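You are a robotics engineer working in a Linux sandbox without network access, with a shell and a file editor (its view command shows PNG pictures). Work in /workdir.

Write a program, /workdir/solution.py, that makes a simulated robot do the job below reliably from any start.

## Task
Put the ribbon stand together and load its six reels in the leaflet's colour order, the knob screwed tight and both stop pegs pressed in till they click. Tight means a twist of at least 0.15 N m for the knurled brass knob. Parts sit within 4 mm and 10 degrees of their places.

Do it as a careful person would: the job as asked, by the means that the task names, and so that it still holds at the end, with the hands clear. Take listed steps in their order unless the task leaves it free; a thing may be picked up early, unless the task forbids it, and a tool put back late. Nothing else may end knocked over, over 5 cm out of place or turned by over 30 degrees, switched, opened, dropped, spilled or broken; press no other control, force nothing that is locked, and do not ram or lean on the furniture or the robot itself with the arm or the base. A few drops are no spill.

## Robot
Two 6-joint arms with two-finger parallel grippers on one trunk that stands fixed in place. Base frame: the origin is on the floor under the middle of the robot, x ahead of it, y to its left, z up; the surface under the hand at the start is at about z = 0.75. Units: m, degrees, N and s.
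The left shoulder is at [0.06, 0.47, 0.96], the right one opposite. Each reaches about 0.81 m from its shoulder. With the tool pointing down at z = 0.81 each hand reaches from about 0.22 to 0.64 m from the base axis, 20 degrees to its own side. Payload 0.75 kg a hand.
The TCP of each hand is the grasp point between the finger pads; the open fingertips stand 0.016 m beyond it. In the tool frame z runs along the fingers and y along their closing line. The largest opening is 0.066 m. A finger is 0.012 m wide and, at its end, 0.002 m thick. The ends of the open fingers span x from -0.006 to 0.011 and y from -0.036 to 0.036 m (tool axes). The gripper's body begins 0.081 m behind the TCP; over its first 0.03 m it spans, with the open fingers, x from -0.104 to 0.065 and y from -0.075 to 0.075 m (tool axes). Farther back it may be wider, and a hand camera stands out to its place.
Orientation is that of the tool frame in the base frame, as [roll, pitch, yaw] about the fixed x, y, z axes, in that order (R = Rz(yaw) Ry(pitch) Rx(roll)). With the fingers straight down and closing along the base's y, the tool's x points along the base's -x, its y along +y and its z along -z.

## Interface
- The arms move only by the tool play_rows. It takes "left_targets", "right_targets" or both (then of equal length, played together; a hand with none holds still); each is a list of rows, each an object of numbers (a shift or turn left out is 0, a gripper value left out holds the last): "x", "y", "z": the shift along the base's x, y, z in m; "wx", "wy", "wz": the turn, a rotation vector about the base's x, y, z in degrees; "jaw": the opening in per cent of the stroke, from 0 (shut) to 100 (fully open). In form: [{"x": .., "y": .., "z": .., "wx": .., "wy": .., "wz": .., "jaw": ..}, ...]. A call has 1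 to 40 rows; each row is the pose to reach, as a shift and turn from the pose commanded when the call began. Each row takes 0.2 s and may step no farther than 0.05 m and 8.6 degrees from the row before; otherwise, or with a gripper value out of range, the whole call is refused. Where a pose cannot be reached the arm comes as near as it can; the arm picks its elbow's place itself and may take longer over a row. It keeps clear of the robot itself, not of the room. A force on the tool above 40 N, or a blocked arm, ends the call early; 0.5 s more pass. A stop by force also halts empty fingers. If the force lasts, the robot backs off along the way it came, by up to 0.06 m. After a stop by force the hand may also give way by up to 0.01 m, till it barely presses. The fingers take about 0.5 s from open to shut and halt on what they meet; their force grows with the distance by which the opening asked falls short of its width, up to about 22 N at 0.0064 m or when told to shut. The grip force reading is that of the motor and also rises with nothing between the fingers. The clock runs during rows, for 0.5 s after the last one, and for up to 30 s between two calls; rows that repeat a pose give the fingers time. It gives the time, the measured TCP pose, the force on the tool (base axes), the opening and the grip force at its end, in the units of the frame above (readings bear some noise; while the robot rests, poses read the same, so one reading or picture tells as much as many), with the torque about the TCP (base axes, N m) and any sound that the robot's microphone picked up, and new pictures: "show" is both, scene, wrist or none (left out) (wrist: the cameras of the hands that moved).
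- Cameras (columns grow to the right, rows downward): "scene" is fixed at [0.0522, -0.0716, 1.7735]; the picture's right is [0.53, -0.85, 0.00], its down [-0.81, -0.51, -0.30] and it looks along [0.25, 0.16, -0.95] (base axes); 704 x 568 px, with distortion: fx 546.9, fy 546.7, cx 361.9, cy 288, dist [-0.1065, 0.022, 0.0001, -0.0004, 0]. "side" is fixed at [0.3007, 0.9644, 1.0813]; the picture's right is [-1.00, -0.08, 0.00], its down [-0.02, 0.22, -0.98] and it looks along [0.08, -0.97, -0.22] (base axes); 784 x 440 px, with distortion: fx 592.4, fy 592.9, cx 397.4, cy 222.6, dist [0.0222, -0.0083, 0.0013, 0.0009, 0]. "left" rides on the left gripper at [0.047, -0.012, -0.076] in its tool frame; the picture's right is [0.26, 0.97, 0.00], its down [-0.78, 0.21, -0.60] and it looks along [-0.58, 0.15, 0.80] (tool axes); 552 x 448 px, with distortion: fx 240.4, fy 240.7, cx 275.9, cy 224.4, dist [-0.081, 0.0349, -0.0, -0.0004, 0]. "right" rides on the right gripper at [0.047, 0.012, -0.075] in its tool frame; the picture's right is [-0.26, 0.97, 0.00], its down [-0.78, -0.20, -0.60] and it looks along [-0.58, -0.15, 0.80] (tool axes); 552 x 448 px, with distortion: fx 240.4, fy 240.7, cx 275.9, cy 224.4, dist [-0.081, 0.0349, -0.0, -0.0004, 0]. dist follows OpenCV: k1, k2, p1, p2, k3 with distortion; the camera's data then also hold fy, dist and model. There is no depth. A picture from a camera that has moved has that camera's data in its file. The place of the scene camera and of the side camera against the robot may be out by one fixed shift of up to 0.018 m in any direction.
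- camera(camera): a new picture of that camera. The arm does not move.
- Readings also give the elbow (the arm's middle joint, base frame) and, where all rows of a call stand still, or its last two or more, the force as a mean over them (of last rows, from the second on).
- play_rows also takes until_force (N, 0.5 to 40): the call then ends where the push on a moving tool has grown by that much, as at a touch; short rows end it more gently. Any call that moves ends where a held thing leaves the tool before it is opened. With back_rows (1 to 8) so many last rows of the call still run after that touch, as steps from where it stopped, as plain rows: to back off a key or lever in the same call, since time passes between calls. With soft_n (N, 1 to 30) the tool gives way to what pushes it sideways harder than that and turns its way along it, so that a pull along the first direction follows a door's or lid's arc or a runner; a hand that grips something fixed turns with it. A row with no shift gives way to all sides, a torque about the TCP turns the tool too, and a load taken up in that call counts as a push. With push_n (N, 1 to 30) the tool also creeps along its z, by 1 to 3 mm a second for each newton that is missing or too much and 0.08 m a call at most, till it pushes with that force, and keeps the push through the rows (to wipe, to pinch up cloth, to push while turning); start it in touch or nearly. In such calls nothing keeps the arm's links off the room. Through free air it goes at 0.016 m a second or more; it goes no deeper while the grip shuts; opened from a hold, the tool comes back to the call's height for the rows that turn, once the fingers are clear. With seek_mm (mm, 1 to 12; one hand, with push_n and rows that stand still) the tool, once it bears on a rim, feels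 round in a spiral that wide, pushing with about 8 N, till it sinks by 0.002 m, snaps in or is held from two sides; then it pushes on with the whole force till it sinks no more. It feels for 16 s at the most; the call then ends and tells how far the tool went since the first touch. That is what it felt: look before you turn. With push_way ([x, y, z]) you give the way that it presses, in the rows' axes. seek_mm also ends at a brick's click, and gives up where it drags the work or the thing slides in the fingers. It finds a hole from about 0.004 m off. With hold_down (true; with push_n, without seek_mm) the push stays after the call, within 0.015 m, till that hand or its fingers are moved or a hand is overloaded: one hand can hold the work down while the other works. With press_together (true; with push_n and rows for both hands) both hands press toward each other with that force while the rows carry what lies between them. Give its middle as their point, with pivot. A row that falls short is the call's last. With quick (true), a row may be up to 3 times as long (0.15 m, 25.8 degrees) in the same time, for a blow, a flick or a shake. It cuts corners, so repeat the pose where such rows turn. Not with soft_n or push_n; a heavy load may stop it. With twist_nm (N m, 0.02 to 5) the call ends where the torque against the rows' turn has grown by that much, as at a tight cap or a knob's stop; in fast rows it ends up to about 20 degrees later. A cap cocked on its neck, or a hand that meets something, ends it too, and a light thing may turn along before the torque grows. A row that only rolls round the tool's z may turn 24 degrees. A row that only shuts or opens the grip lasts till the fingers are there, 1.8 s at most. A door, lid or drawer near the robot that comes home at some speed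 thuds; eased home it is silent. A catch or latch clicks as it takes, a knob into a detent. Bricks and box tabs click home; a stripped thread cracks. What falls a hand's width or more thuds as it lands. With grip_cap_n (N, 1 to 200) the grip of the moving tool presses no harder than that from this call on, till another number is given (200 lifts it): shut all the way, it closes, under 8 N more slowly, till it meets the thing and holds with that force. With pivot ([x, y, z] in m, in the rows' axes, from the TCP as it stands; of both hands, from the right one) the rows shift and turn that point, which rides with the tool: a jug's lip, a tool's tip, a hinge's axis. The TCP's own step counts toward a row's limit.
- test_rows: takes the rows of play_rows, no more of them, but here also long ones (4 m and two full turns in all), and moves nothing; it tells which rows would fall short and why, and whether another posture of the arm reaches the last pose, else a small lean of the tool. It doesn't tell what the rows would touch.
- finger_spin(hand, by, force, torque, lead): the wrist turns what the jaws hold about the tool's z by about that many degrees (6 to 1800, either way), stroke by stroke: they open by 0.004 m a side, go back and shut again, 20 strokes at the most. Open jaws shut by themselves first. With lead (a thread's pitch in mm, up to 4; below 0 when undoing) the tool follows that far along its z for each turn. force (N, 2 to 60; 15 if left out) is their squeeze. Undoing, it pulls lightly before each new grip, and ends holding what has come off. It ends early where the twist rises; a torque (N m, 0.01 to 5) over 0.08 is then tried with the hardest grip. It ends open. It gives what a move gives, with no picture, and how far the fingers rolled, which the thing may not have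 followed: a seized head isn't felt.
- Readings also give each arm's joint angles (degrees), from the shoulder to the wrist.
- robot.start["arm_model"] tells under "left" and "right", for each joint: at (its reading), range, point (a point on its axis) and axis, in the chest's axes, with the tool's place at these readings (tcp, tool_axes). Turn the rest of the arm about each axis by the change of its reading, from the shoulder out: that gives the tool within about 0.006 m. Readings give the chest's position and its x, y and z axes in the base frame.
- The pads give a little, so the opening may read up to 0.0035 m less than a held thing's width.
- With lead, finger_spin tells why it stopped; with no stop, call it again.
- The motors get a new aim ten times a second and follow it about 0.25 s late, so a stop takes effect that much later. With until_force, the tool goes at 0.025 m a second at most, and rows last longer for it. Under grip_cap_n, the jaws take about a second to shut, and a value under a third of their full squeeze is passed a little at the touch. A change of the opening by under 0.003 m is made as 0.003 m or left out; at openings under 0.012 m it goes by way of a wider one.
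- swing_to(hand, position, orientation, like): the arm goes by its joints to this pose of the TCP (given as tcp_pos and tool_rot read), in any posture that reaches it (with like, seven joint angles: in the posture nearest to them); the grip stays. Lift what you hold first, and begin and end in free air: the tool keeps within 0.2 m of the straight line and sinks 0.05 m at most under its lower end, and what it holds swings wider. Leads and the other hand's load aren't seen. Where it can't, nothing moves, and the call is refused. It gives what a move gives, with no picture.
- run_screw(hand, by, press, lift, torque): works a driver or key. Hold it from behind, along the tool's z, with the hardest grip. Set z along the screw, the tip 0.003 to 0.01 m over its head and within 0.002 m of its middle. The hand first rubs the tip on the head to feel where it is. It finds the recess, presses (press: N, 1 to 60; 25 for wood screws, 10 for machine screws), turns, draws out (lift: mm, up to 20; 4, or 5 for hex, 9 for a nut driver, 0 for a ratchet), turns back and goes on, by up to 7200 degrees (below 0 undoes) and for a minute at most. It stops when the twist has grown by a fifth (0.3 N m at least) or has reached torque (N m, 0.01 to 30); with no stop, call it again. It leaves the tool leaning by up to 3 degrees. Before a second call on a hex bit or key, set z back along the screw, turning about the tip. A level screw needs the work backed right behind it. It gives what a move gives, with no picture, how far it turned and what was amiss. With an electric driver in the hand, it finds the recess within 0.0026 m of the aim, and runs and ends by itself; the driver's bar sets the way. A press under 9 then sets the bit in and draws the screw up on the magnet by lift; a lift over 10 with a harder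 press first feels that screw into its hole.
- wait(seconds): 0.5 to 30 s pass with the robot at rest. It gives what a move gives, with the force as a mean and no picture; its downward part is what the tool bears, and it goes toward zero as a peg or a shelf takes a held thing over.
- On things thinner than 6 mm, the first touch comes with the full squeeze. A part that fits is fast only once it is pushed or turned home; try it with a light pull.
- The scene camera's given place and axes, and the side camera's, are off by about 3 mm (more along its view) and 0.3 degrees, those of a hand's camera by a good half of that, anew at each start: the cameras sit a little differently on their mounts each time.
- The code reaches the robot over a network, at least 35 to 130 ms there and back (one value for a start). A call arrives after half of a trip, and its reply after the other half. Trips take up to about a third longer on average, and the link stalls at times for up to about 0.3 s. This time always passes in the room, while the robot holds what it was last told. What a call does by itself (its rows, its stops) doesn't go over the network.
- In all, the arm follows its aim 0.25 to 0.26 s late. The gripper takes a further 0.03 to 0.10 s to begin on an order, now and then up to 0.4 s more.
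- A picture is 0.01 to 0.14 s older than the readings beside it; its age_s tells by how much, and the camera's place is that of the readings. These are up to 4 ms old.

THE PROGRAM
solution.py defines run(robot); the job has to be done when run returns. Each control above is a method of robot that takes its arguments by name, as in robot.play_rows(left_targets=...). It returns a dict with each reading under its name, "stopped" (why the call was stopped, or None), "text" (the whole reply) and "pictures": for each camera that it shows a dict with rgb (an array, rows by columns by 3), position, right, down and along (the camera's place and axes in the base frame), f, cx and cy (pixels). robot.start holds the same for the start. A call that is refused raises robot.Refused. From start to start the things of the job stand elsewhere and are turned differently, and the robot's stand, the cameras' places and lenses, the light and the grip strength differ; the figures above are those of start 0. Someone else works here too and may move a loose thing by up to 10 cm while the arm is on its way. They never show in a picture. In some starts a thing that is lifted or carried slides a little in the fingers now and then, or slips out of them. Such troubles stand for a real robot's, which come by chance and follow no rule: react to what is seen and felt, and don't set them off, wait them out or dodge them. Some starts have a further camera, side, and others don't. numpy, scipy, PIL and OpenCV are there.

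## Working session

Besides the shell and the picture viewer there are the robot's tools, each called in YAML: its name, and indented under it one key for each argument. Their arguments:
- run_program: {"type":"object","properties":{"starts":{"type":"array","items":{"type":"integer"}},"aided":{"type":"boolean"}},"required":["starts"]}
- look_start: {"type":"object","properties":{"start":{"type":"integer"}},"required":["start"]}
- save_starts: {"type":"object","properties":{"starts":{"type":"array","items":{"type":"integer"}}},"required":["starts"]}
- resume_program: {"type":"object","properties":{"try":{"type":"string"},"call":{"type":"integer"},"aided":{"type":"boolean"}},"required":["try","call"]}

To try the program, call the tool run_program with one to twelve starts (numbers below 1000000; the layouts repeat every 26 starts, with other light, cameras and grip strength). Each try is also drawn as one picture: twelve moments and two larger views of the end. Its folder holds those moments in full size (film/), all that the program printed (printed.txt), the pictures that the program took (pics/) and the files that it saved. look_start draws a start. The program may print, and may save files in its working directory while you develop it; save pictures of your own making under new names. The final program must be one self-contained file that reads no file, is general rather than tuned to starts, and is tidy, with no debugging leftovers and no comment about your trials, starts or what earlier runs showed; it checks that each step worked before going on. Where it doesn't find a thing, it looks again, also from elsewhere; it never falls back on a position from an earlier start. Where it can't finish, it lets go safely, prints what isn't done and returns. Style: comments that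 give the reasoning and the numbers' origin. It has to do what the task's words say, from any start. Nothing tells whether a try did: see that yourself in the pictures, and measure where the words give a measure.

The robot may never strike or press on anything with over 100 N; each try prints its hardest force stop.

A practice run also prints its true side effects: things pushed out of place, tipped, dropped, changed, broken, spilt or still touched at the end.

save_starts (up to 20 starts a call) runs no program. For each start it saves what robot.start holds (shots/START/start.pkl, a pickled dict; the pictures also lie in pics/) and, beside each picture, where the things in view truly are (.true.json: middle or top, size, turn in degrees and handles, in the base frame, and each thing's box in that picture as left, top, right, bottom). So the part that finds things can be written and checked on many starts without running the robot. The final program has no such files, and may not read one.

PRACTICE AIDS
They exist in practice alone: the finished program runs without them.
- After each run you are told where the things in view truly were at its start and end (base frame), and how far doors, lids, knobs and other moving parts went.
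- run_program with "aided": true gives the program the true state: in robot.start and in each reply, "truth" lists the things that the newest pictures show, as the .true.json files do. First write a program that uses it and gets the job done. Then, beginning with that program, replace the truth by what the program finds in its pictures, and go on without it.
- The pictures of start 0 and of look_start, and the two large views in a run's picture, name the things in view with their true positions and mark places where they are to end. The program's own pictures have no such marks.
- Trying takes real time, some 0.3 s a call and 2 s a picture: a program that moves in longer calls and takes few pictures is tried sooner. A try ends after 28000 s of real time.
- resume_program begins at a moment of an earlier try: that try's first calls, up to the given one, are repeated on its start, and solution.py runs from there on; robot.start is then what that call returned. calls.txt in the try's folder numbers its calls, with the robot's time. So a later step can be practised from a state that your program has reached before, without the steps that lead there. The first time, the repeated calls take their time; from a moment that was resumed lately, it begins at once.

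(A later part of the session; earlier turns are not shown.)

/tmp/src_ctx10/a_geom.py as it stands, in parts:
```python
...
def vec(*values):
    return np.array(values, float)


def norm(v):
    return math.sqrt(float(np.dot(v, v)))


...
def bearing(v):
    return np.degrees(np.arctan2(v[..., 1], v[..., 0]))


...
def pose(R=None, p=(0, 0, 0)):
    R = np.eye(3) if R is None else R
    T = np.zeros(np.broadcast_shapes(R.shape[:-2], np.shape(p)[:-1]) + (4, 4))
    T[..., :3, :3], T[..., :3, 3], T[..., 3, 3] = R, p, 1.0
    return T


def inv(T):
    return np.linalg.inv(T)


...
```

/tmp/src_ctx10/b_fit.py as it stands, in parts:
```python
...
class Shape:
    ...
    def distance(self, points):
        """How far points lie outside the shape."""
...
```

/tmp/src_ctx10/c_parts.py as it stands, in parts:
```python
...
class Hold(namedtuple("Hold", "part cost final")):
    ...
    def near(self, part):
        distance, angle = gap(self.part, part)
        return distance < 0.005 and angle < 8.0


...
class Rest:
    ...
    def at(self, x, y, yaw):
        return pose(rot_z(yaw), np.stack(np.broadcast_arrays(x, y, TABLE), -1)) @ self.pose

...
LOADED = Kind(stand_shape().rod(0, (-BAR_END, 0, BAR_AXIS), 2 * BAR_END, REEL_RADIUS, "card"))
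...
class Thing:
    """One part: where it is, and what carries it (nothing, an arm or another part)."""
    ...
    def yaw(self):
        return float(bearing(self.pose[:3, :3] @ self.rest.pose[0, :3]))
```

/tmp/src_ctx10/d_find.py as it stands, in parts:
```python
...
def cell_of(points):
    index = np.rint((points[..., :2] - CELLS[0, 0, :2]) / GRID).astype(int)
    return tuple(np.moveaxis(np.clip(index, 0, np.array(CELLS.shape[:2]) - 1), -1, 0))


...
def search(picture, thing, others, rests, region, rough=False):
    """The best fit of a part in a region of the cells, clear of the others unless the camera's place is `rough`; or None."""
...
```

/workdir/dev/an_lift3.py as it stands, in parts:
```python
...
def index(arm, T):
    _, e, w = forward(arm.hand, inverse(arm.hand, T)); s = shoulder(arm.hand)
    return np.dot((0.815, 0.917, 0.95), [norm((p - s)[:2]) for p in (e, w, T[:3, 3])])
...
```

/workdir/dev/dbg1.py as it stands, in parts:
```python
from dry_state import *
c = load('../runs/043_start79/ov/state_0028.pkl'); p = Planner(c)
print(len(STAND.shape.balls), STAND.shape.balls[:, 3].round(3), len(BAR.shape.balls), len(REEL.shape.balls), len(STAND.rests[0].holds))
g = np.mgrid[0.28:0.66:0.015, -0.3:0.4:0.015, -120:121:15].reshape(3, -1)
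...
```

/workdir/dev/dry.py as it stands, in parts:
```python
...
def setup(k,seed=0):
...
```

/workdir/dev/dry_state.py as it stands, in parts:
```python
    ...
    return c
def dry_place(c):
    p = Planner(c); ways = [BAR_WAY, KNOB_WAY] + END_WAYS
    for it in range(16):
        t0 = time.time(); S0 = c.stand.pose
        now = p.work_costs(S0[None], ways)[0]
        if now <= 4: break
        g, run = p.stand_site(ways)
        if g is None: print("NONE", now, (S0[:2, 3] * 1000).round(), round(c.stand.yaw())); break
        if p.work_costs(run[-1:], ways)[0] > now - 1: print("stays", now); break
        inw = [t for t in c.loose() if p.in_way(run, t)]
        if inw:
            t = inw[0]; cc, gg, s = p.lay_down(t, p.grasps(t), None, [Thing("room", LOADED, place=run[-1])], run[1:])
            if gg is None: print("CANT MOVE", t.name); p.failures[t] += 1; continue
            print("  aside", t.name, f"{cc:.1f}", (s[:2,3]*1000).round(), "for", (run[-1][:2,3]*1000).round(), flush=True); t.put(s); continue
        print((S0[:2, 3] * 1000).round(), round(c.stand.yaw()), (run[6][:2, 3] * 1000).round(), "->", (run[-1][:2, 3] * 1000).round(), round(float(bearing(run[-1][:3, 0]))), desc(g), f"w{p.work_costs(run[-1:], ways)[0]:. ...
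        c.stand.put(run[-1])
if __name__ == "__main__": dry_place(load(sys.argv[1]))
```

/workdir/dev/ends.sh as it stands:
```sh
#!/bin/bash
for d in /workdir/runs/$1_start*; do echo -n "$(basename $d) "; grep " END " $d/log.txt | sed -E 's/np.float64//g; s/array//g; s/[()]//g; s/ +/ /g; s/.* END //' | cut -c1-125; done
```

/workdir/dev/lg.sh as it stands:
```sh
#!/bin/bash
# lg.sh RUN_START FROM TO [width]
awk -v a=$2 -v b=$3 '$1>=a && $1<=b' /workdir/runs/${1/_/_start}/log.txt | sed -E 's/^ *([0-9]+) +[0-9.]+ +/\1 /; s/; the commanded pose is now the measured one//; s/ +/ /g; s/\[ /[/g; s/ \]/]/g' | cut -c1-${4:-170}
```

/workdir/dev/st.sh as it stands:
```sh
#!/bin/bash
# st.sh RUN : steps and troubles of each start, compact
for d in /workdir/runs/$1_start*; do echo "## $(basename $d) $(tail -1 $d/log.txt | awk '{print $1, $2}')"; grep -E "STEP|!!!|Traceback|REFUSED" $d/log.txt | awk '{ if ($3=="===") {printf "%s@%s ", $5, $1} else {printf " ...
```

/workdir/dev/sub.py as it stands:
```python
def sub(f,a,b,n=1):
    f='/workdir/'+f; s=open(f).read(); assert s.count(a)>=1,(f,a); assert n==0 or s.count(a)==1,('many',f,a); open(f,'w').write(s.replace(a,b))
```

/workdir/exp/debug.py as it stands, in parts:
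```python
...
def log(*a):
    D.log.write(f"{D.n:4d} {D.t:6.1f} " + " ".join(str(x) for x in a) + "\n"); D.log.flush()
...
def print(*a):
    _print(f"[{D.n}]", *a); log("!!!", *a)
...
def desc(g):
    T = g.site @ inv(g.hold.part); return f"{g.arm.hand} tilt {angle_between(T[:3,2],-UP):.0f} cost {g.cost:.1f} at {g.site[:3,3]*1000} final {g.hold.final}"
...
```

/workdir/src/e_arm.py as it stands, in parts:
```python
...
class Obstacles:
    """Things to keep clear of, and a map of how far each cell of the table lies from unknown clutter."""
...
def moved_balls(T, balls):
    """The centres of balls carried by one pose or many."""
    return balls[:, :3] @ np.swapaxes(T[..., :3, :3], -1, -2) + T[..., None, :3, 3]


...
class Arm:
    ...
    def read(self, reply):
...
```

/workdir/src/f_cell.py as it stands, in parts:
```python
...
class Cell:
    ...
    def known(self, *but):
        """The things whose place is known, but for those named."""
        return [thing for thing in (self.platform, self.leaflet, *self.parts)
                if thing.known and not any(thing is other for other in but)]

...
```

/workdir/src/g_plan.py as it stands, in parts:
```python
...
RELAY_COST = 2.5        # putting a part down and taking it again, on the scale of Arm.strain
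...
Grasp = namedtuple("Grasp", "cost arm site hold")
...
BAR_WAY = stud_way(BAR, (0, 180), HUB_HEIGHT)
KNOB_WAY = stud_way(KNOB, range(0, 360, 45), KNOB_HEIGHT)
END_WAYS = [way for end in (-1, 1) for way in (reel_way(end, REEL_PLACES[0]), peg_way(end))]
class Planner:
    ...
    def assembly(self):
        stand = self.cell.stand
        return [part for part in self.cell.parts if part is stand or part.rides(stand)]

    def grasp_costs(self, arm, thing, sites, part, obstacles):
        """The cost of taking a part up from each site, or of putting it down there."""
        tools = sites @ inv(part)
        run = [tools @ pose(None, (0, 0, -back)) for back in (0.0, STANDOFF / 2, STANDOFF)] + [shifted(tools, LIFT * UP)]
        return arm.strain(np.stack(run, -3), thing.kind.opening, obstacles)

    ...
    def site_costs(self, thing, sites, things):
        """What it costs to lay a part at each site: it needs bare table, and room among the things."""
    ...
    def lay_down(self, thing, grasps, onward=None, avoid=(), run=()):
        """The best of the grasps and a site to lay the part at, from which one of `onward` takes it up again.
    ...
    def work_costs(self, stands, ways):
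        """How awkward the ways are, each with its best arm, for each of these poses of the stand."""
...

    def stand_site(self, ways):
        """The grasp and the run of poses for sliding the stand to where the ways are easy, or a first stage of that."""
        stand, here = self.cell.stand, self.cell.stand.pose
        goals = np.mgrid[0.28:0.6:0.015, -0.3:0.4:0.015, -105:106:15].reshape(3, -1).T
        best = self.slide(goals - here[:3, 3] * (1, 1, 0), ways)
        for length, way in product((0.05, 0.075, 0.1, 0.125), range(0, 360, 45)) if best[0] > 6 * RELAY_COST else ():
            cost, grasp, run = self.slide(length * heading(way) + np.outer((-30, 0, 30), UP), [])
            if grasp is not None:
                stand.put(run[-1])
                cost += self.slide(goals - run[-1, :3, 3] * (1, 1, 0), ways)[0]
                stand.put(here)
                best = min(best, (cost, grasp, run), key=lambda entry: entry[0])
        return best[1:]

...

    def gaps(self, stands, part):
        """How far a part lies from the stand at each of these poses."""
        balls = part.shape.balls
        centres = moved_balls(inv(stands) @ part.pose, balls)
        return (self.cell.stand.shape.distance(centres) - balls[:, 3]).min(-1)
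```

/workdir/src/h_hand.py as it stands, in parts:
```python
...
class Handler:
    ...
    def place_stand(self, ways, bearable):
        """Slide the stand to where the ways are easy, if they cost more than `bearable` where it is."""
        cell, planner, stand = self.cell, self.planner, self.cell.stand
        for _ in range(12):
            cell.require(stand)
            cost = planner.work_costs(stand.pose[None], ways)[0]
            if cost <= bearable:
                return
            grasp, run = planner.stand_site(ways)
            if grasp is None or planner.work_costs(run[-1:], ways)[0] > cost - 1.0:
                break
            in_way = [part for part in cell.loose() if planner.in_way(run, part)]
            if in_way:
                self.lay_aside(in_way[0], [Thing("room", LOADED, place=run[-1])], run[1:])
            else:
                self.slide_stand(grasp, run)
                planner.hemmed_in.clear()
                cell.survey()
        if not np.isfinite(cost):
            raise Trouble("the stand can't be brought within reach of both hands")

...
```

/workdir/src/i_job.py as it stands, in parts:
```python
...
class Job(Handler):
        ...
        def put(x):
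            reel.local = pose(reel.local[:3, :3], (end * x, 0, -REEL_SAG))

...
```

```bash
cd /workdir/dev; head -30 ../src/a_geom.py | grep import; cat > ed.py <<'E'
from sub import sub
s = open('/workdir/src/g_plan.py').read()
a, b = s.index('    def stand_site('), s.index('    def gaps(')
s = s[:a] + '''    def stand_run(self, ways):
        """How to slide the stand to where the ways are easy: the first grasp, its run of poses, and the parts in its way.

        It is the cheapest path over a grid of the stand's poses, with one layer for standing free and one for each grasp.
        """
        cell, stand = self.cell, self.cell.stand
        loose = cell.loose()
        fixed = [thing for thing in cell.known(*loose, *self.assembly()) if thing.carrier is None]
        sites, tightness, here, (froms, tos, lengths) = self.stand_grid(fixed)
        count, obstacles = len(sites), Obstacles(fixed, cell.clutter)
        gaps = np.array([self.gaps(sites, part) for part in loose]).reshape(-1, count)
        # A part is in the way where the stand comes within 12 mm of it, or nearer than it is already.
        hit = gaps < np.minimum(0.012, gaps[:, [here]] - 0.001)
        asides = np.array([RELAY_COST + 10 * self.failures[part] if self.grasps(part) else 1000.0 for part in loose])
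        lengths = lengths + tightness[tos] + asides @ (hit[:, tos] & ~hit[:, froms])
        grasps, edges = [Grasp(0.0, arm, stand.pose, hold) for arm, hold in product(cell.arms, stand.rest.holds)], []
        first = {(grasp.arm, id(grasp.hold)): grasp.cost for grasp in self.grasps(stand)}
        for layer, grasp in enumerate(grasps, 1):
            strains = self.grasp_costs(grasp.arm, stand, sites, grasp.hold.part, obstacles)
            taking = strains + grasp.hold.cost
            taking[here] = first.get((grasp.arm, id(grasp.hold)), np.inf)
            free, held = np.arange(count), layer * count + np.arange(count)
            for edge in ((free, held, taking + RELAY_COST), (held, free, strains + 0.01),
                         (held[froms], held[tos], lengths + 0.02 * (strains[froms] + strains[tos]))):
                edges.append(np.array(edge)[:, np.isfinite(edge[2])])
        rows, columns, weights = np.hstack(edges)
        graph = csr_matrix((weights, (rows.astype(int), columns.astype(int))), ((len(grasps) + 1) * count,) * 2)
        costs, previous = dijkstra(graph, indices=here, return_predecessors=True, limit=500.0)
        # A part that ends close to the stand is harder to take.
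        costs = costs[:count] + self.site_costs(stand, sites, fixed) + 1.5 * (~hit * np.maximum(1 - gaps / 0.05, 0)).sum(0)
        able = np.isfinite(costs)
        work = self.work_costs(sites[able], ways)
        costs[able] += np.where(work < self.work_costs(sites[[here]], ways) - 1.0, 1.5 * work, np.inf)
        if not np.isfinite(costs.min()):
            return None, None, []
        path = [costs.argmin()]
        while path[0] != here:
            path.insert(0, previous[path[0]])
        run = np.array(list(takewhile(lambda node: node >= count, path[1:]))) % count
        return grasps[path[1] // count - 1], sites[run], [part for part, near in zip(loose, hit) if near[run].any()]

    def stand_grid(self, fixed):
        """Poses of the stand, 15 mm and 15 degrees apart, on bare table and clear of the fixed things.

        Gives them, a cost for each that is in a tight spot, the number of the present one, and the steps between them.
        """
        stand, balls = self.cell.stand, self.cell.stand.shape.balls
        steps = np.mgrid[-20:21, -20:21, -8:9].reshape(3, -1).T
        sites = stand.rest.at(*(vec(*stand.pose[:2, 3], stand.yaw()) + steps * (0.015, 0.015, 15)).T)
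        here = len(steps) // 2
        bare = (self.cell.bare[cell_of(moved_balls(sites, balls))] - balls[:, 3]).min(-1)
        able = (bare > min(0.0, bare[here]) - 0.005) & (np.hypot(*steps.T[:2]) < 20.5)
        room = np.full(len(steps), -np.inf)
        room[able] = np.min([self.gaps(sites[able], thing) for thing in fixed], axis=0)
        able = room > min(0.005, room[here] - 0.002)
        numbers = np.pad(np.where(able, np.cumsum(able) - 1, -1).reshape(41, 41, 17), 1, constant_values=-1)
        links = []
        for step in steps[np.abs(steps).max(1) == 1]:
            tos = numbers[tuple((steps[able] + step + (21, 21, 9)).T)]
            # A metre of sliding costs 4, a quarter turn 1.
            links.append((np.flatnonzero(tos >= 0), tos[tos >= 0], np.full((tos >= 0).sum(), norm(step * (0.06, 0.06, 1 / 6)))))
        return sites[able], 1.5 * np.maximum(1 - room[able] / 0.015, 0), able[:here].sum(), map(np.concatenate, zip(*links))

    def gaps(self, stands, thing):
        """How far a thing lies from the stand at each of these poses; the smaller of the two is taken as balls."""
        stand = self.cell.stand
        if thing.kind.rests[0] is None:
            shape, balls, poses = thing.shape, stand.shape.balls, inv(thing.pose) @ stands
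        else:
            shape, balls, poses = stand.shape, thing.shape.balls, inv(stands) @ thing.pose
        return (shape.distance(moved_balls(poses, balls)) - balls[:, 3]).min(-1)


'''
open('/workdir/src/g_plan.py', 'w').write(s)
sub('src/h_hand.py', '''            grasp, run = planner.stand_site(ways)
            if grasp is None or planner.work_costs(run[-1:], ways)[0] > cost - 1.0:
                break
            in_way = [part for part in cell.loose() if planner.in_way(run, part)]
''', '''            grasp, run, in_way = planner.stand_run(ways)
            if grasp is None:
                break
''')
E
cp ../src/g_plan.py /tmp/g_plan_old.py; python3 ed.py; grep -n "import" ../src/a_geom.py
```

```text
import copy
import math
from collections import Counter, namedtuple
from contextlib import suppress
from functools import cached_property, partial
from itertools import product
import cv2
import numpy as np
from scipy import ndimage
from scipy.optimize import least_squares, linear_sum_assignment
from scipy.spatial.transform import Rotation
1:import copy
2:import math
3:from collections import Counter, namedtuple
4:from contextlib import suppress
5:from functools import cached_property, partial
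6:from itertools import product
8:import cv2
9:import numpy as np
10:from scipy import ndimage
11:from scipy.optimize import least_squares, linear_sum_assignment
12:from scipy.spatial.transform import Rotation
```

```bash
cd /workdir/dev; cat > ed.py <<'E'
from sub import sub
sub('src/a_geom.py', 'from itertools import product', 'from itertools import product, takewhile')
sub('src/a_geom.py', 'from scipy.spatial.transform', 'from scipy.sparse import csr_matrix\nfrom scipy.sparse.csgraph import dijkstra\nfrom scipy.spatial.transform')
s = open('dry_state.py').read()
a, b = s.index('def dry_place'), s.index('if __name__')
s = s[:a] + '''def dry_place(c, tag=""):
    p = Planner(c); ways = [BAR_WAY, KNOB_WAY] + END_WAYS; out = [tag]; t0 = time.time()
    for it in range(16):
        S0 = c.stand.pose
        now = p.work_costs(S0[None], ways)[0]
        if now <= 4: break
        g, run, inw = p.stand_run(ways)
        if g is None: out.append(f"NONE {now:.1f}"); break
        if inw:
            t = inw[0]; cc, gg, s = p.lay_down(t, p.grasps(t), None, [Thing("room", LOADED, place=run[-1])], run[1:])
            if gg is None: out.append(f"CANT {t.name[:4]}"); p.failures[t] += 1; continue
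            out.append(f"aside {t.name[:4]} {cc:.1f}"); t.put(s); continue
        f = lambda T: f"({T[0,3]*1000:.0f},{T[1,3]*1000:.0f},{bearing(T[:3,0]):.0f})"
        out.append(f"{f(S0)}-{len(run)}>{f(run[-1])} {desc(g)} w{p.work_costs(run[-1:], ways)[0]:.1f} blk{p.gaps(run, c.block).min()*1000:.0f} lf{p.gaps(run, c.leaflet).min()*1000:.0f}")
        c.stand.put(run[-1])
    print(*out, f"{time.time()-t0:.0f}s", sep=" | ", flush=True)
''' + s[b:]
open('dry_state.py', 'w').write(s)
open('dry_slide.py', 'w').write('''from dry_state import *
for k in eval(sys.argv[1]): dry_place(setup(k, int(sys.argv[2]) if len(sys.argv) > 2 else 0), k)
''')
E
python3 ed.py; /usr/bin/time -v python3 dry_state.py ../runs/043_start79/ov/state_0028.pkl 2>&1 | grep -E "\||Maximum res|Error|line"; ls ../runs/*_start{1,27,53}/ov/state_002*.pkl
```

```text
bash: line 290: /usr/bin/time: No such file or directory
../runs/042_start53/ov/state_0028.pklls: cannot access '../runs/*_start1/ov/state_002*.pkl': No such file or directory
ls: cannot access '../runs/*_start27/ov/state_002*.pkl': No such file or directory
```

```bash
cd /workdir/dev; python3 dry_state.py ../runs/043_start79/ov/state_0028.pkl 2>&1 | tail -5 & python3 dry_state.py ../runs/042_start53/ov/state_0028.pkl 2>&1 | tail -5; wait; free -m | head -2
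```

```text
 | aside stop 1.1 | (593,-20,-179)-4>(578,25,-164) rt60 winf blk6 lf8 | aside blue 0.5 | aside cros 0.8 | (578,25,-164)-22>(398,160,-89) lt60 w0.8 blk6 lf14 | 96s
 | aside gree 1.6 | CANT pink | aside red  4.5 | aside cros 0.6 | aside knob 0.9 | aside stop 2.0 | (590,-22,-179)-22>(380,-157,-89) rt60 w0.9 blk11 lf7 | 103s
               total        used        free      shared  buff/cache   available
Mem:            3984         378        3461          13         396        3606
```

```bash
cd /workdir/dev; (python3 dry_slide.py "range(0,26,2)" > /tmp/d0.txt 2>&1 &  python3 dry_slide.py "range(1,26,2)" > /tmp/d1.txt 2>&1; wait); cat /tmp/d0.txt /tmp/d1.txt | sort -n
```

```text
0 | (495,116,77)-3>(465,131,92) lt30 w1.1 blk45 lf47 | 21s
1 | aside stop 0.7 | aside purp 0.4 | aside blue 0.5 | (582,-17,-179)-15>(447,133,-89) rt80 w0.9 blk14 lf22 | 72s
2 | aside yell 0.4 | aside stop 1.3 | (568,32,-88)-12>(418,152,-88) lt45 w0.9 blk15 lf39 | 69s
3 | 0s
4 | (445,6,-86)-9>(355,126,-86) lt30 w0.8 blk19 lf108 | 28s
5 | 0s
6 | aside blue 0.6 | aside cros 0.8 | (596,60,106)-21>(371,120,91) lt45 w0.9 blk13 lf28 | 52s
7 | (474,39,-70)-5>(414,54,-70) rt45 w1.7 blk29 lf29 | 26s
8 | 0s
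9 | (461,4,-85)-6>(431,79,-85) lt45 w1.1 blk30 lf82 | 17s
10 | (528,184,87)-4>(483,169,87) lt30 w1.9 blk14 lf63 | 16s
11 | aside purp 0.4 | (497,-4,89)-13>(512,176,74) lt45 w3.7 blk81 lf16 | 24s
12 | aside pink 0.5 | (544,-16,114)-15>(379,164,99) lt45 w0.9 blk11 lf30 | 36s
13 | 0s
14 | (413,27,-88)-3>(413,57,-88) lt45 w1.4 blk49 lf49 | 13s
15 | aside stop 1.5 | (448,-20,-98)-5>(433,-80,-98) rt30 w1.1 blk14 lf93 | 36s
16 | aside knob 0.2 | (499,46,82)-6>(469,121,82) lt30 w1.3 blk46 lf22 | 36s
17 | aside blue 1.0 | aside cros 1.4 | (516,-2,-99)-9>(426,88,-84) lt45 w0.8 blk14 lf22 | 39s
18 | aside stop 0.5 | (534,-28,-4)-10>(504,-163,-79) rt30 w2.4 blk24 lf23 | 13s
19 | (552,92,-90)-6>(477,122,-90) lt30 w1.6 blk13 lf55 | 6s
20 | aside blue 0.6 | (526,354,-96)-13>(346,339,-111) lt45 w1.0 blk163 lf32 | 20s
21 | (485,83,-89)-5>(485,143,-89) lt30 w1.9 blk20 lf108 | 16s
22 | (496,-20,-70)-7>(466,-110,-85) rt30 w1.4 blk45 lf27 | 8s
23 | 0s
24 | (498,205,81)-7>(423,295,66) lt45 w2.2 blk88 lf26 | 7s
25 | (506,4,70)-7>(446,94,85) lt30 w1.1 blk24 lf24 | 18s
```

```bash
cd /workdir; dev/lg.sh 043_61 112 137 210 | grep -vE "settle|travel"; echo; dev/lg.sh 043_66 112 134 210 | grep -vE "settle|travel"
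```

```text
113 fit measure_hold cross bar pic 113 share 0.99 n 159 off [0.1 -0.5 -0.6] [-0.2 -0.1 -0.]
113 fit watch stand pic 113 share 0.96 n 210 off [0.3 -0. 1.9] [-0.2 -0.3 -0.1]
113 sight cross bar [-0.5 22.6 157.9] z[-0.2 0.2 57.3] x[57.3 0. 0.2] TRUE [-0.8 23.1 157.] y0 t0
115 fit measure_hold cross bar pic 115 share 0.96 n 160 off [-0. 0.1 0.2] [0.1 0.1 -0.]
115 fit watch stand pic 115 share 0.77 n 197 off [1.3 -0.9 -2.] [0.1 -0.1 0.3]
115 sight cross bar [-2.5 -23.3 162.5] z[0.3 -0. 57.3] x[57.3 -0.5 -0.3] TRUE [-2.2 -21.9 159.] y0 t1
125 felt True [-0. -6.7 2.4] F [9.4 -9.6 2.] 
132 felt False [0.3 -0.6 -4.4] F [10. -10.6 -0.4] 
134 pressed 6 [0.8 -0. -16.5] F [-0.8 0.4 2.] tq 0.03 w 19.2 0
136 fit measure_hold cross bar pic 136 share 0.87 n 135 off [-0.9 2.8 4.] [2.3 -0.9 -0.3]
136 fit watch stand pic 136 share 0.83 n 203 off [0.5 -0.8 -0.] [-0.3 -0.1 0.]
136 sight cross bar [-2.2 -1.1 128.6] z[-0.7 -1.3 57.3] x[57.3 0.3 0.7] TRUE [-1. 0.1 125.] y1 t1
136 !!! cross bar: the cross bar does not reach its seat

113 felt True [0.4 -6.8 2.5] F [9.9 -12.6 2.1] 
123 felt False [0.3 0.5 -5.1] F [9.8 -14.1 1.] 
125 pressed 6 [1.6 0.4 -12.8] F [-0.6 1.5 9.4] tq -0.02 w 19.4 0
126 pressed 6 [1.4 0.3 -12.8] F [-2.5 3.8 7.6] tq -0.01 w 19.4 0
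127 pressed 9 [1.4 0.2 -12.8] F [-4.1 4.5 7.2] tq -0.1 w 19.4 0
128 pressed 9 [1.4 0.4 -12.9] F [4.1 -5.9 14.4] tq 0.12 w 19.4 0
129 pressed 12 [1.5 0.1 -12.9] F [-3.6 6.2 10.8] tq -0.12 w 19.4 0
130 pressed 15 [1.5 0.1 -13.] F [0.9 -1.8 15.3] tq -0.03 w 19.4 0
131 pressed 15 [1.4 0.1 -13.1] F [0.9 -0.4 14.3] tq 0.02 w 19.4 0
133 fit measure_hold cross bar pic 133 share 0.94 n 165 off [-0.4 1. 2.7] [0.4 -1.4 0.1]
133 fit watch stand pic 133 share 0.73 n 191 off [0.1 -0.8 -1.1] [-0.1 0.1 0.1]
133 sight cross bar [0. -0.6 131.8] z[0.1 -3.8 57.2] x[57.3 -0.2 -0.1] TRUE [1. -0. 128.] y0 t4
133 !!! cross bar: the cross bar does not reach its seat
```

```bash
cd /workdir; dev/lg.sh 043_61 204 226 230 | grep -vE "settle"; echo; dev/lg.sh 043_64 108 122 230 | grep -vE "settle"; echo;  dev/lg.sh 043_64 194 206 230 | grep -vE "settle"
```

```text
207 jaw (0.0, 4) 0.0216
209 fit measure_hold knob pic 209 share 1.00 n 28 off [0.3 -0.1 1.7] [-0.9 1.4 0.]
209 held knob 0.0216 [-0.6 -0.2 -2.6] [0.1 1.6 -0.]
209 PUT knob [265. 50. 758.5] 105
210 >> play_rows ['heard: thud', 'stopped in row 7 (right hand): the held thing left the tool']
211 !!! knob: the right arm was stopped: stopped in row 7 (right hand): the held thing left the tool
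211 === STEP knob cpu 72
213 travel right 2 miss [-1.1 0.3 -0.6] q [-19.8 -15.2 100.3 -0.3 85. 0.2]
214 find knob True [572. -202.2 758.4] 0 pic 214
214 survey []
214 PICK knob right tilt 15 cost 0.2 at [572. -202.2 758.4] final False
215 travel right 1 miss [0.2 -0.8 0.3] q [30.5 40.4 72.4 -7.5 53.7 36.8]
216 fit watch knob pic 216 share 1.00 n 43 off [-1.2 -1.1 -1.7] [-0. -0.2 0.]
220 fit watch knob pic 220 share 1.00 n 54 off [-0.2 -0.1 -0.2] [0. -0.2 -0.]
224 jaw (0.0, 4) 0.0216
226 fit measure_hold knob pic 226 share 0.97 n 29 off [0.2 -0.2 1.2] [-0.1 2.3 -0.]
226 held knob 0.0216 [0.5 -0.2 -1.5] [0.1 2.4 -0.]
226 PUT knob [265. 50. 758.5] 105

110 jaw (0.0, 4) 0.0195
112 fit measure_hold cross bar pic 112 share 0.97 n 177 off [0.1 -0.1 0.4] [0.1 -0.4 0.1]
112 held cross bar 0.0195 [0.8 0.1 -0.] [-0.4 0.3 -0.1]
113 >> play_rows ['heard: thud', 'stopped in row 8 (left hand): the held thing left the tool']
114 !!! cross bar: the left arm was stopped: stopped in row 8 (left hand): the held thing left the tool
114 === STEP cross bar cpu 63
115 travel left 1 miss [-0.7 -0.6 0.6] q [-19.9 -15. 99.9 0. 85.3 -0.]
116 find cross bar True [303.8 56.7 758.1] 0 pic 116
116 survey ['blue reel off 12']
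116 PICK cross bar left tilt 0 cost 0.0 at [303.8 56.7 758.1] final True
117 travel left 1 miss [1. -0.6 1.2] q [60.6 33.6 83.3 -2.1 60.6 70.2]
118 fit watch cross bar pic 118 share 1.00 n 208 off [-0. -0.8 -0.3] [-0.1 -0.6 0.5]
122 fit watch cross bar pic 122 share 0.98 n 210 off [0.1 0.3 0.7] [0.1 -0.4 0.1]

194 fit watch knob pic 194 share 0.97 n 51 off [0. 0. 0.2] [0. 0.1 0.]
198 jaw (0.0, 4) 0.022
199 >> play_rows ['stopped in row 6 (left hand): the held thing left the tool']
200 !!! knob: the left arm was stopped: stopped in row 6 (left hand): the held thing left the tool
200 === STEP knob cpu 68
202 travel left 2 miss [-0.3 -0.2 0.2] q [-19.9 -15.3 100.2 -0.1 84.7 -0.]
203 find knob True [286.3 -3.3 758.6] 0 pic 203
203 survey ['blue reel off 12']
203 PICK knob left tilt 0 cost 0.1 at [286.3 -3.3 758.6] final True
205 travel left 2 miss [1.5 1.6 0.9] q [65.9 42.7 67.1 -2.1 68.1 3.8]
206 fit watch knob pic 206 share 0.92 n 38 off [0.4 0.6 0.2] [0. 0. 0.]
```

```bash
cd /workdir; dev/lg.sh 043_67 348 364 200 | grep -vE "fit (watch|meas)"; echo; dev/lg.sh 043_61 644 658 200 | grep -vE "fit (watch|meas)"; echo;  dev/lg.sh 043_69 544 558 200 | grep -vE "fit (watch|meas)"
```

```text
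350 settle True 3 [0.2 0.2 0.2] 0.1 q [56.4 40.5 91.7 39.5 40.9 -93.3]
351 jaw (0.0, 4) 0.0518
353 held green reel 0.0518 [-0.4 0.1 -0.] [-0.1 0.2 0.1]
355 travel left 2 miss [0.2 1.8 -0.3] q [25.8 37.6 92.7 78.2 57.4 56.8]
356 sight green reel [-162.3 1.5 121.3] z[-57.3 0.6 0.2] x[-0.2 -0. -57.3] TRUE [-160.3 0.5 120.] y-89 t90
359 settle True 3 [0.2 1.2 -0.1] 0.5 q [29.3 38.7 90. 79.2 54.7 59.]
360 sight green reel [-132.8 1.1 121.9] z[-57.3 0.5 0.3] x[-0.3 0.4 -57.3] TRUE [-131. 0. 121.] y-88 t90
361 !!! green reel: the green reel does not go on
363 === STEP green reel cpu 74

646 settle True 3 [-0.5 -0.1 0.7] 0.2 q [39.7 41.6 89.1 -36.4 37.8 84.1]
647 jaw (0.0, 4) 0.0514
649 held red reel 0.0514 [-0.3 -0.1 -0.4] [0. 0.2 -0.]
651 travel right 2 miss [0.1 -0.8 -0.2] q [28.6 30.3 106.3 92.9 46.8 52.2]
652 sight red reel [157.8 -1.7 122.3] z[57.3 -0.3 0.3] x[0.3 0.2 -57.3] TRUE [156.4 -2.8 122.] y89 t89
655 settle True 3 [0.1 -0.5 -0.6] 0.6 q [31.7 31.8 103.2 94.3 44. 53.9]
656 sight red reel [133. -1.3 123.2] z[57.3 -1. 0.4] x[0.4 0.5 -57.3] TRUE [131.3 -2.1 122.] y89 t89
657 !!! red reel: the red reel does not go on

546 settle True 5 [-0.1 -0.1 -0.1] 0.2 q [47.8 27.6 118.8 -40.1 45.6 128.7]
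547 jaw (0.0, 4) 0.0529
549 held purple reel 0.0529 [0.1 -0. -0.5] [0.6 0. -0.3]
551 travel left 2 miss [1.3 0.9 -0.] q [23.7 41.1 85.3 75.2 65.1 61.9]
552 sight purple reel [-158.3 2.1 122.7] z[-57.3 0.7 0.3] x[-0.3 0.3 -57.3] TRUE [-157.9 -0.1 122.] y91 t90
555 settle True 3 [-0. 0.8 -0.3] 0.7 q [26.7 41.7 84.1 76.3 62.4 63.4]
556 sight purple reel [-132.4 0.4 122.6] z[-57.3 0.1 0.5] x[-0.5 0.5 -57.3] TRUE [-132.2 -1.2 121.] y91 t89
557 !!! purple reel: the purple reel does not go on
```

```bash
cd /workdir/dev; cat > an_reel.py <<'E'
import re, glob, sys, numpy as np
np.set_printoptions(precision=1, suppress=True, linewidth=200)
V = r"\[([^\]]*)\]"; f = lambda s: np.array(s.split(), float)
rows = []; adv = []; st = []
for path in sorted(sum((glob.glob(f"../runs/{r}_start*/log.txt") for r in sys.argv[1:]), [])):
    L = open(path).read().split("\n"); tag = path.split("/")[2][-2:]
    for i, l in enumerate(L):
        m = re.search(rf"sight (\w+) reel {V}.*TRUE {V}", l)
        if m:
            a, b = f(m[2]), f(m[3]); nxt = L[i + 1]
            if 125 < abs(a[0]) < 140 and ("advance" in nxt or "does not go" in nxt): rows.append((int(tag), np.sign(a[0]), *(a - b) * (np.sign(a[0]), 1, 1), b[2] - 123, "does not" in nxt))
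        m = re.search(rf"on stand (\w+) reel {V}.*TRUE {V}", l)
        if m:
            a, b = f(m[2]), f(m[3]); last = not any("on stand" in x for x in L[i + 1:i + 4])
            if last: st.append((int(tag), np.sign(a[0]), abs(a[0]), abs(a[0]) - abs(b[0]), abs(b[0])))
rows = np.array(rows); st = np.array(st)
for e in (-1, 1):
    r = rows[rows[:, 1] == e]; print(e, len(r), "meas-true out,y,z, true z", r[:, 2:6].mean(0), r[:, 2:6].std(0), "fails", r[:, 6].sum())
for k in np.unique(rows[:, 0]):
    print(int(k), *[f"{rows[(rows[:,0]==k)&(rows[:,1]==e)][:, 2:6].mean(0)}" for e in (-1, 1)], "| placed meas-true", *[st[(st[:,0]==k)&(st[:,1]==e)][:, 3] for e in (-1, 1)], "meas", *[st[(st[:,0]==k)&(st[:,1]==e)][:, 2] for e in (-1, 1)])
for lo, hi in ((20, 40), (45, 65), (70, 90)):
    r = st[(st[:, 2] > lo) & (st[:, 2] < hi)]; print(lo, len(r), "meas", r[:, 2].mean().round(1), r[:, 2].std().round(1), "err", r[:, 3].mean().round(1), r[:, 3].std().round(1), "true", r[:, 4].mean().round(1), r[:, 4].std().round(1), r[:,4].min(), r[:,4].max())
E
python3 an_reel.py 042 043
```

```text
-1 41 meas-true out,y,z, true z [ 1.2  0.1  1.  -1.2] [0.8 0.9 0.6 0.7] fails 2.0
1 40 meas-true out,y,z, true z [ 0.8 -0.4  1.  -1. ] [0.7 1.1 0.8 0.9] fails 1.0
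54 [ 1.4  0.2  1.1 -1. ] [-0.5  1.1  0.9 -1. ] | placed meas-true [1.3 1.9 1.5] [-1.6  1.2  1. ] meas [28.3 54.9 80.5] [28.5 54.2 82. ]
55 [ 1.9 -1.2  0.9 -1. ] [-0.  -0.6  0.8 -0.7] | placed meas-true [1.  1.6 0.7] [-0.4  0.9  1. ] meas [28.2 54.9 81.1] [27.8 55.2 80.5]
58 [ 1.4 -0.2  1.9 -2. ] [ 1.1 -1.5  0.  -0.3] | placed meas-true [-0.8  1.   1.3] [1.1 1.1 0.8] meas [29.  54.6 81.8] [29.  54.5 81.1]
60 [ 1.4  0.3  1.  -1. ] [ 1.1  0.2  0.7 -0.7] | placed meas-true [0.2 0.7 0.4] [0.6 0.7 0.6] meas [28.3 54.8 81.5] [28.7 55.8 80.7]
61 [ 1.5  0.3  0.5 -1. ] [ 1.1  0.2  1.3 -1. ] | placed meas-true [0.6 1.1 0.6] [-0.3  0.8  1.7] meas [28.7 55.2 81.8] [28.8 55.9 81.7]
63 [ 0.5 -0.8  1.2 -1.7] [ 1.  -0.6  0.4 -0.3] | placed meas-true [0.5 0.2 0.5] [0.4 2.2 0.9] meas [28.6 55.4 81.7] [28.5 54.4 81.1]
64 [ 1.   0.2  1.1 -1. ] [ 0.8 -1.7  1.  -1. ] | placed meas-true [0.1 0.8 1.4] [0.3 1.2 1.2] meas [28.6 54.6 81.4] [28.5 55.6 81.8]
65 [ 1.6  0.4  0.7 -1. ] [ 0.3 -0.9  1.3 -1.7] | placed meas-true [1.1 1.  1.4] [-1.2  0.3  0.8] meas [28.6 55.1 81. ] [28.4 55.4 81.2]
66 [ 1.9 -1.   0.6 -1.3] [ 1.3  0.7  1.1 -1. ] | placed meas-true [0.4 1.  1.1] [-0.8  1.   0.6] meas [28.5 55.1 81.3] [29.2 56.  80.7]
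67 [ 1.4  0.4  1.  -1.5] [ 0.9  0.   0.9 -0.7] | placed meas-true [1.  0.8 0.4] [0.8 0.8 1.2] meas [28.4 54.6 80.6] [28.1 54.4 81.3]
68 [ 0.8  0.   1.1 -0.7] [ 1.3 -0.6  1.8 -2. ] | placed meas-true [-0.5  1.   0.4] [1.  1.5 0.3] meas [28.8 55.6 81.2] [28.3 55.1 82.2]
69 [ 0.6  1.2  1.3 -1.8] [ 1.1 -1.5  0.8 -1. ] | placed meas-true [-0.8 -0.4 -0.2] [1.6 1.1 1.7] meas [27.8 55.5 81.6] [28.9 55.  81.3]
71 [ 0.9  0.6  0.2 -0.7] [ 0.8 -0.4  2.  -2. ] | placed meas-true [ 0.3  1.1 -0.1] [0.1 0.2 1.4] meas [28.3 55.1 80.9] [29.1 55.2 81.4]
20 26 meas 28.5 0.3 err 0.2 0.8 true 28.3 0.9 27.0 30.1
45 26 meas 55.1 0.5 err 1.0 0.5 true 54.1 0.8 52.2 55.9
70 26 meas 81.3 0.5 err 0.9 0.5 true 80.4 0.7 79.0 81.9
```

```bash
cd /workdir; grep -h "on stand .* reel" runs/043_start*/log.txt | sed -E 's/.*TRUE \[ *[^ ]+ +[^ ]+ +([^] ]+) *\].*/\1/' | sort | uniq -c; grep -h "on stand cross" runs/043_start*/log.txt | sed -E 's/.*TRUE \[ *[^ ]+ +[^ ]+ +([^] ]+) *\].*/\1/' | sort | uniq -c;  python3 - <<'E'
import re, glob, numpy as np
np.set_printoptions(precision=1, suppress=True)
r = [np.array(m.split(), float) for p in glob.glob("runs/043_start*/log.txt") for m in re.findall(r"advance lag \[([^\]]*)\]", open(p).read())]
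r = np.array(r); print(len(r), r[0::2].mean(0), r[0::2].std(0), r[1::2].mean(0), r[1::2].std(0))
E
dev/st.sh 043 | grep -A3 "61" | cut -c1-400 | head -5; dev/ends.sh 043 | cut -c1-200; grep -E "STEP|END|TRUE" runs/043_start61/log.txt | sed -n '/first stop peg/,$p' | cut -c1-220
```

```text
      3 121.
    181 122.
     10 123.
120 [1.  0.  0.2] [1.1 0.9 0.7] [ 1.1 -0.2  0.2] [1.1 0.9 0.6]
## 043_start61 796 1194.7
cross@28 
      64  160.3 !!! cross bar: the stand is not where it was
cross@66 
--
043_start55 [-80.4, -52.2, -27.2, 27.2, 54.2, 79.4] [[103.5, -0.8, 8. ], [-104.6, -0.1, 8. ]] [ 0. 0. 139.] y-58 t0 [ 0.1 1. 123. ] y-180
043_start56 [48.8, -284.6, 179.6, -398.7, 267.2, 267.7] [[-94.8, 272.7, -2. ], [143.8, 372.9, -2. ]] [-176.3 214. 8. ] y-42 t0 [ 22.1 -60
043_start58 [-79.6, -52.6, -27.9, 28.9, 53.6, 80.5] [[104.3, -0.8, 8. ], [-103.3, 1. , 8. ]] [ 0. 0. 139.] y162 t0 [ -1. -0.2 123. ] y-18
043_start61 [-77.0, -51.0, -25.0, 30.0, 56.0, 80.0] [[104. , 0.6, 8. ], [-104. , -0.6, 8. ]] [ 0. 0. 139.] y46 t0 [ 0. 0. 123.] y-1 t0
043_start63 [-80.3, -54.2, -28.1, 28.1, 53.2, 80.3] [[104.4, 0.1, 8. ], [-103.4, -0. , 8. ]] [ 0. 0. 139.] y-78 t0 [ -1.1 0.9 123. ] y-18
043_start64 [-80.0, -53.8, -28.5, 27.2, 53.8, 80.0] [[103.1, -0.2, 8. ], [-104.4, 0.8, 8. ]] [ 0. 0. 139.] y-174 t0 [ 0. 0. 123.] y-180 t
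043_start66 [-81.2, -55.1, -28.1, 28.1, 53.1, 78.2] [[-104.3, 0.7, 8. ], [103.2, 0.2, 8. ]] [ -0. 0. 139.] y140 t0 [ 1. 0.1 123. ] y0 t0
043_start67 [-80.1, -52.6, -27.3, 27.4, 53.8, 80.1] [[-104.4, 0.7, 8. ], [103.4, -0.8, 8. ]] [ 0. 0. 139.] y-113 t0 [ 0. 0. 123.] y0 t0
043_start68 [-79.2, -53.9, -28.4, 28.4, 54.7, 81.2] [[ -25.2, 91. , -117. ], [-104.7, 0.8, 8. ]] [ 0. -0. 139.] y98 t0 [ 0.2 -1. 123. ] y
043_start69 [-80.8, -55.3, -27.7, 26.7, 53.2, 79.8] [[103.4, -0.5, 8. ], [-104.3, 0.3, 8. ]] [ -0. 0. 139.] y-144 t0 [ -0. 0. 123.] y-180
043_start71 [-80.0, -54.0, -28.0, 29.0, 55.0, 80.0] [[104., 0., 8.], [-104., -0., 8.]] [ 0. 0. 139.] y-129 t0 [ 0. 0. 123.] y-180 t0
043_start79 [-201.8, -100.1, 249.6, -331.3, 215.0, 128.1] [[157.7, 211.6, -2. ], [-104.1, 177.1, -2. ]] [53.6 92.1 8. ] y52 t0 [216.7 -21
 684 1063.6 === STEP first stop peg cpu 93
 703 1095.7   sight stop peg [-123.5    1.4  161.6] z[ 0.2  0.5 57.3] x[-57.3   0.2   0.2] TRUE [ 158.3 -128.3    6. ] y-141 t90 [-122.     0.9  154. ] y177 t1
 709 1100.6   sight stop peg [-103.3    1.6  154.4] z[ 0.2 -0.1 57.3] x[-57.3   1.    0.2] TRUE [ 158.3 -128.3    6. ] y-141 t90 [-103.     1.2  148. ] y176 t1
 735 1123.9 === STEP second stop peg cpu 96
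 754 1153.5   sight stop peg [123.   -5.9 161.2] z[-0.3  0.  57.3] x[57.3 -1.5  0.3] TRUE [122.  -6. 155.] y5 t1 [-104.    0.  131.] y175 t0
 758 1156.8   sight stop peg [102.8  -1.4 155.6] z[-0.1 -0.2 57.3] x[57.3 -0.6  0.1] TRUE [102.  -1. 149.] y6 t1 [-104.    0.  131.] y175 t0
 796 1194.7 END [np.float64(-77.0), np.float64(-51.0), np.float64(-25.0), np.float64(30.0), np.float64(56.0), np.float64(80.0)] [array([104. ,   0.6,   8. ]), array([-104. ,   -0.6,    8. ])] [  0.   0. 139.] y46 t0 [  0
```

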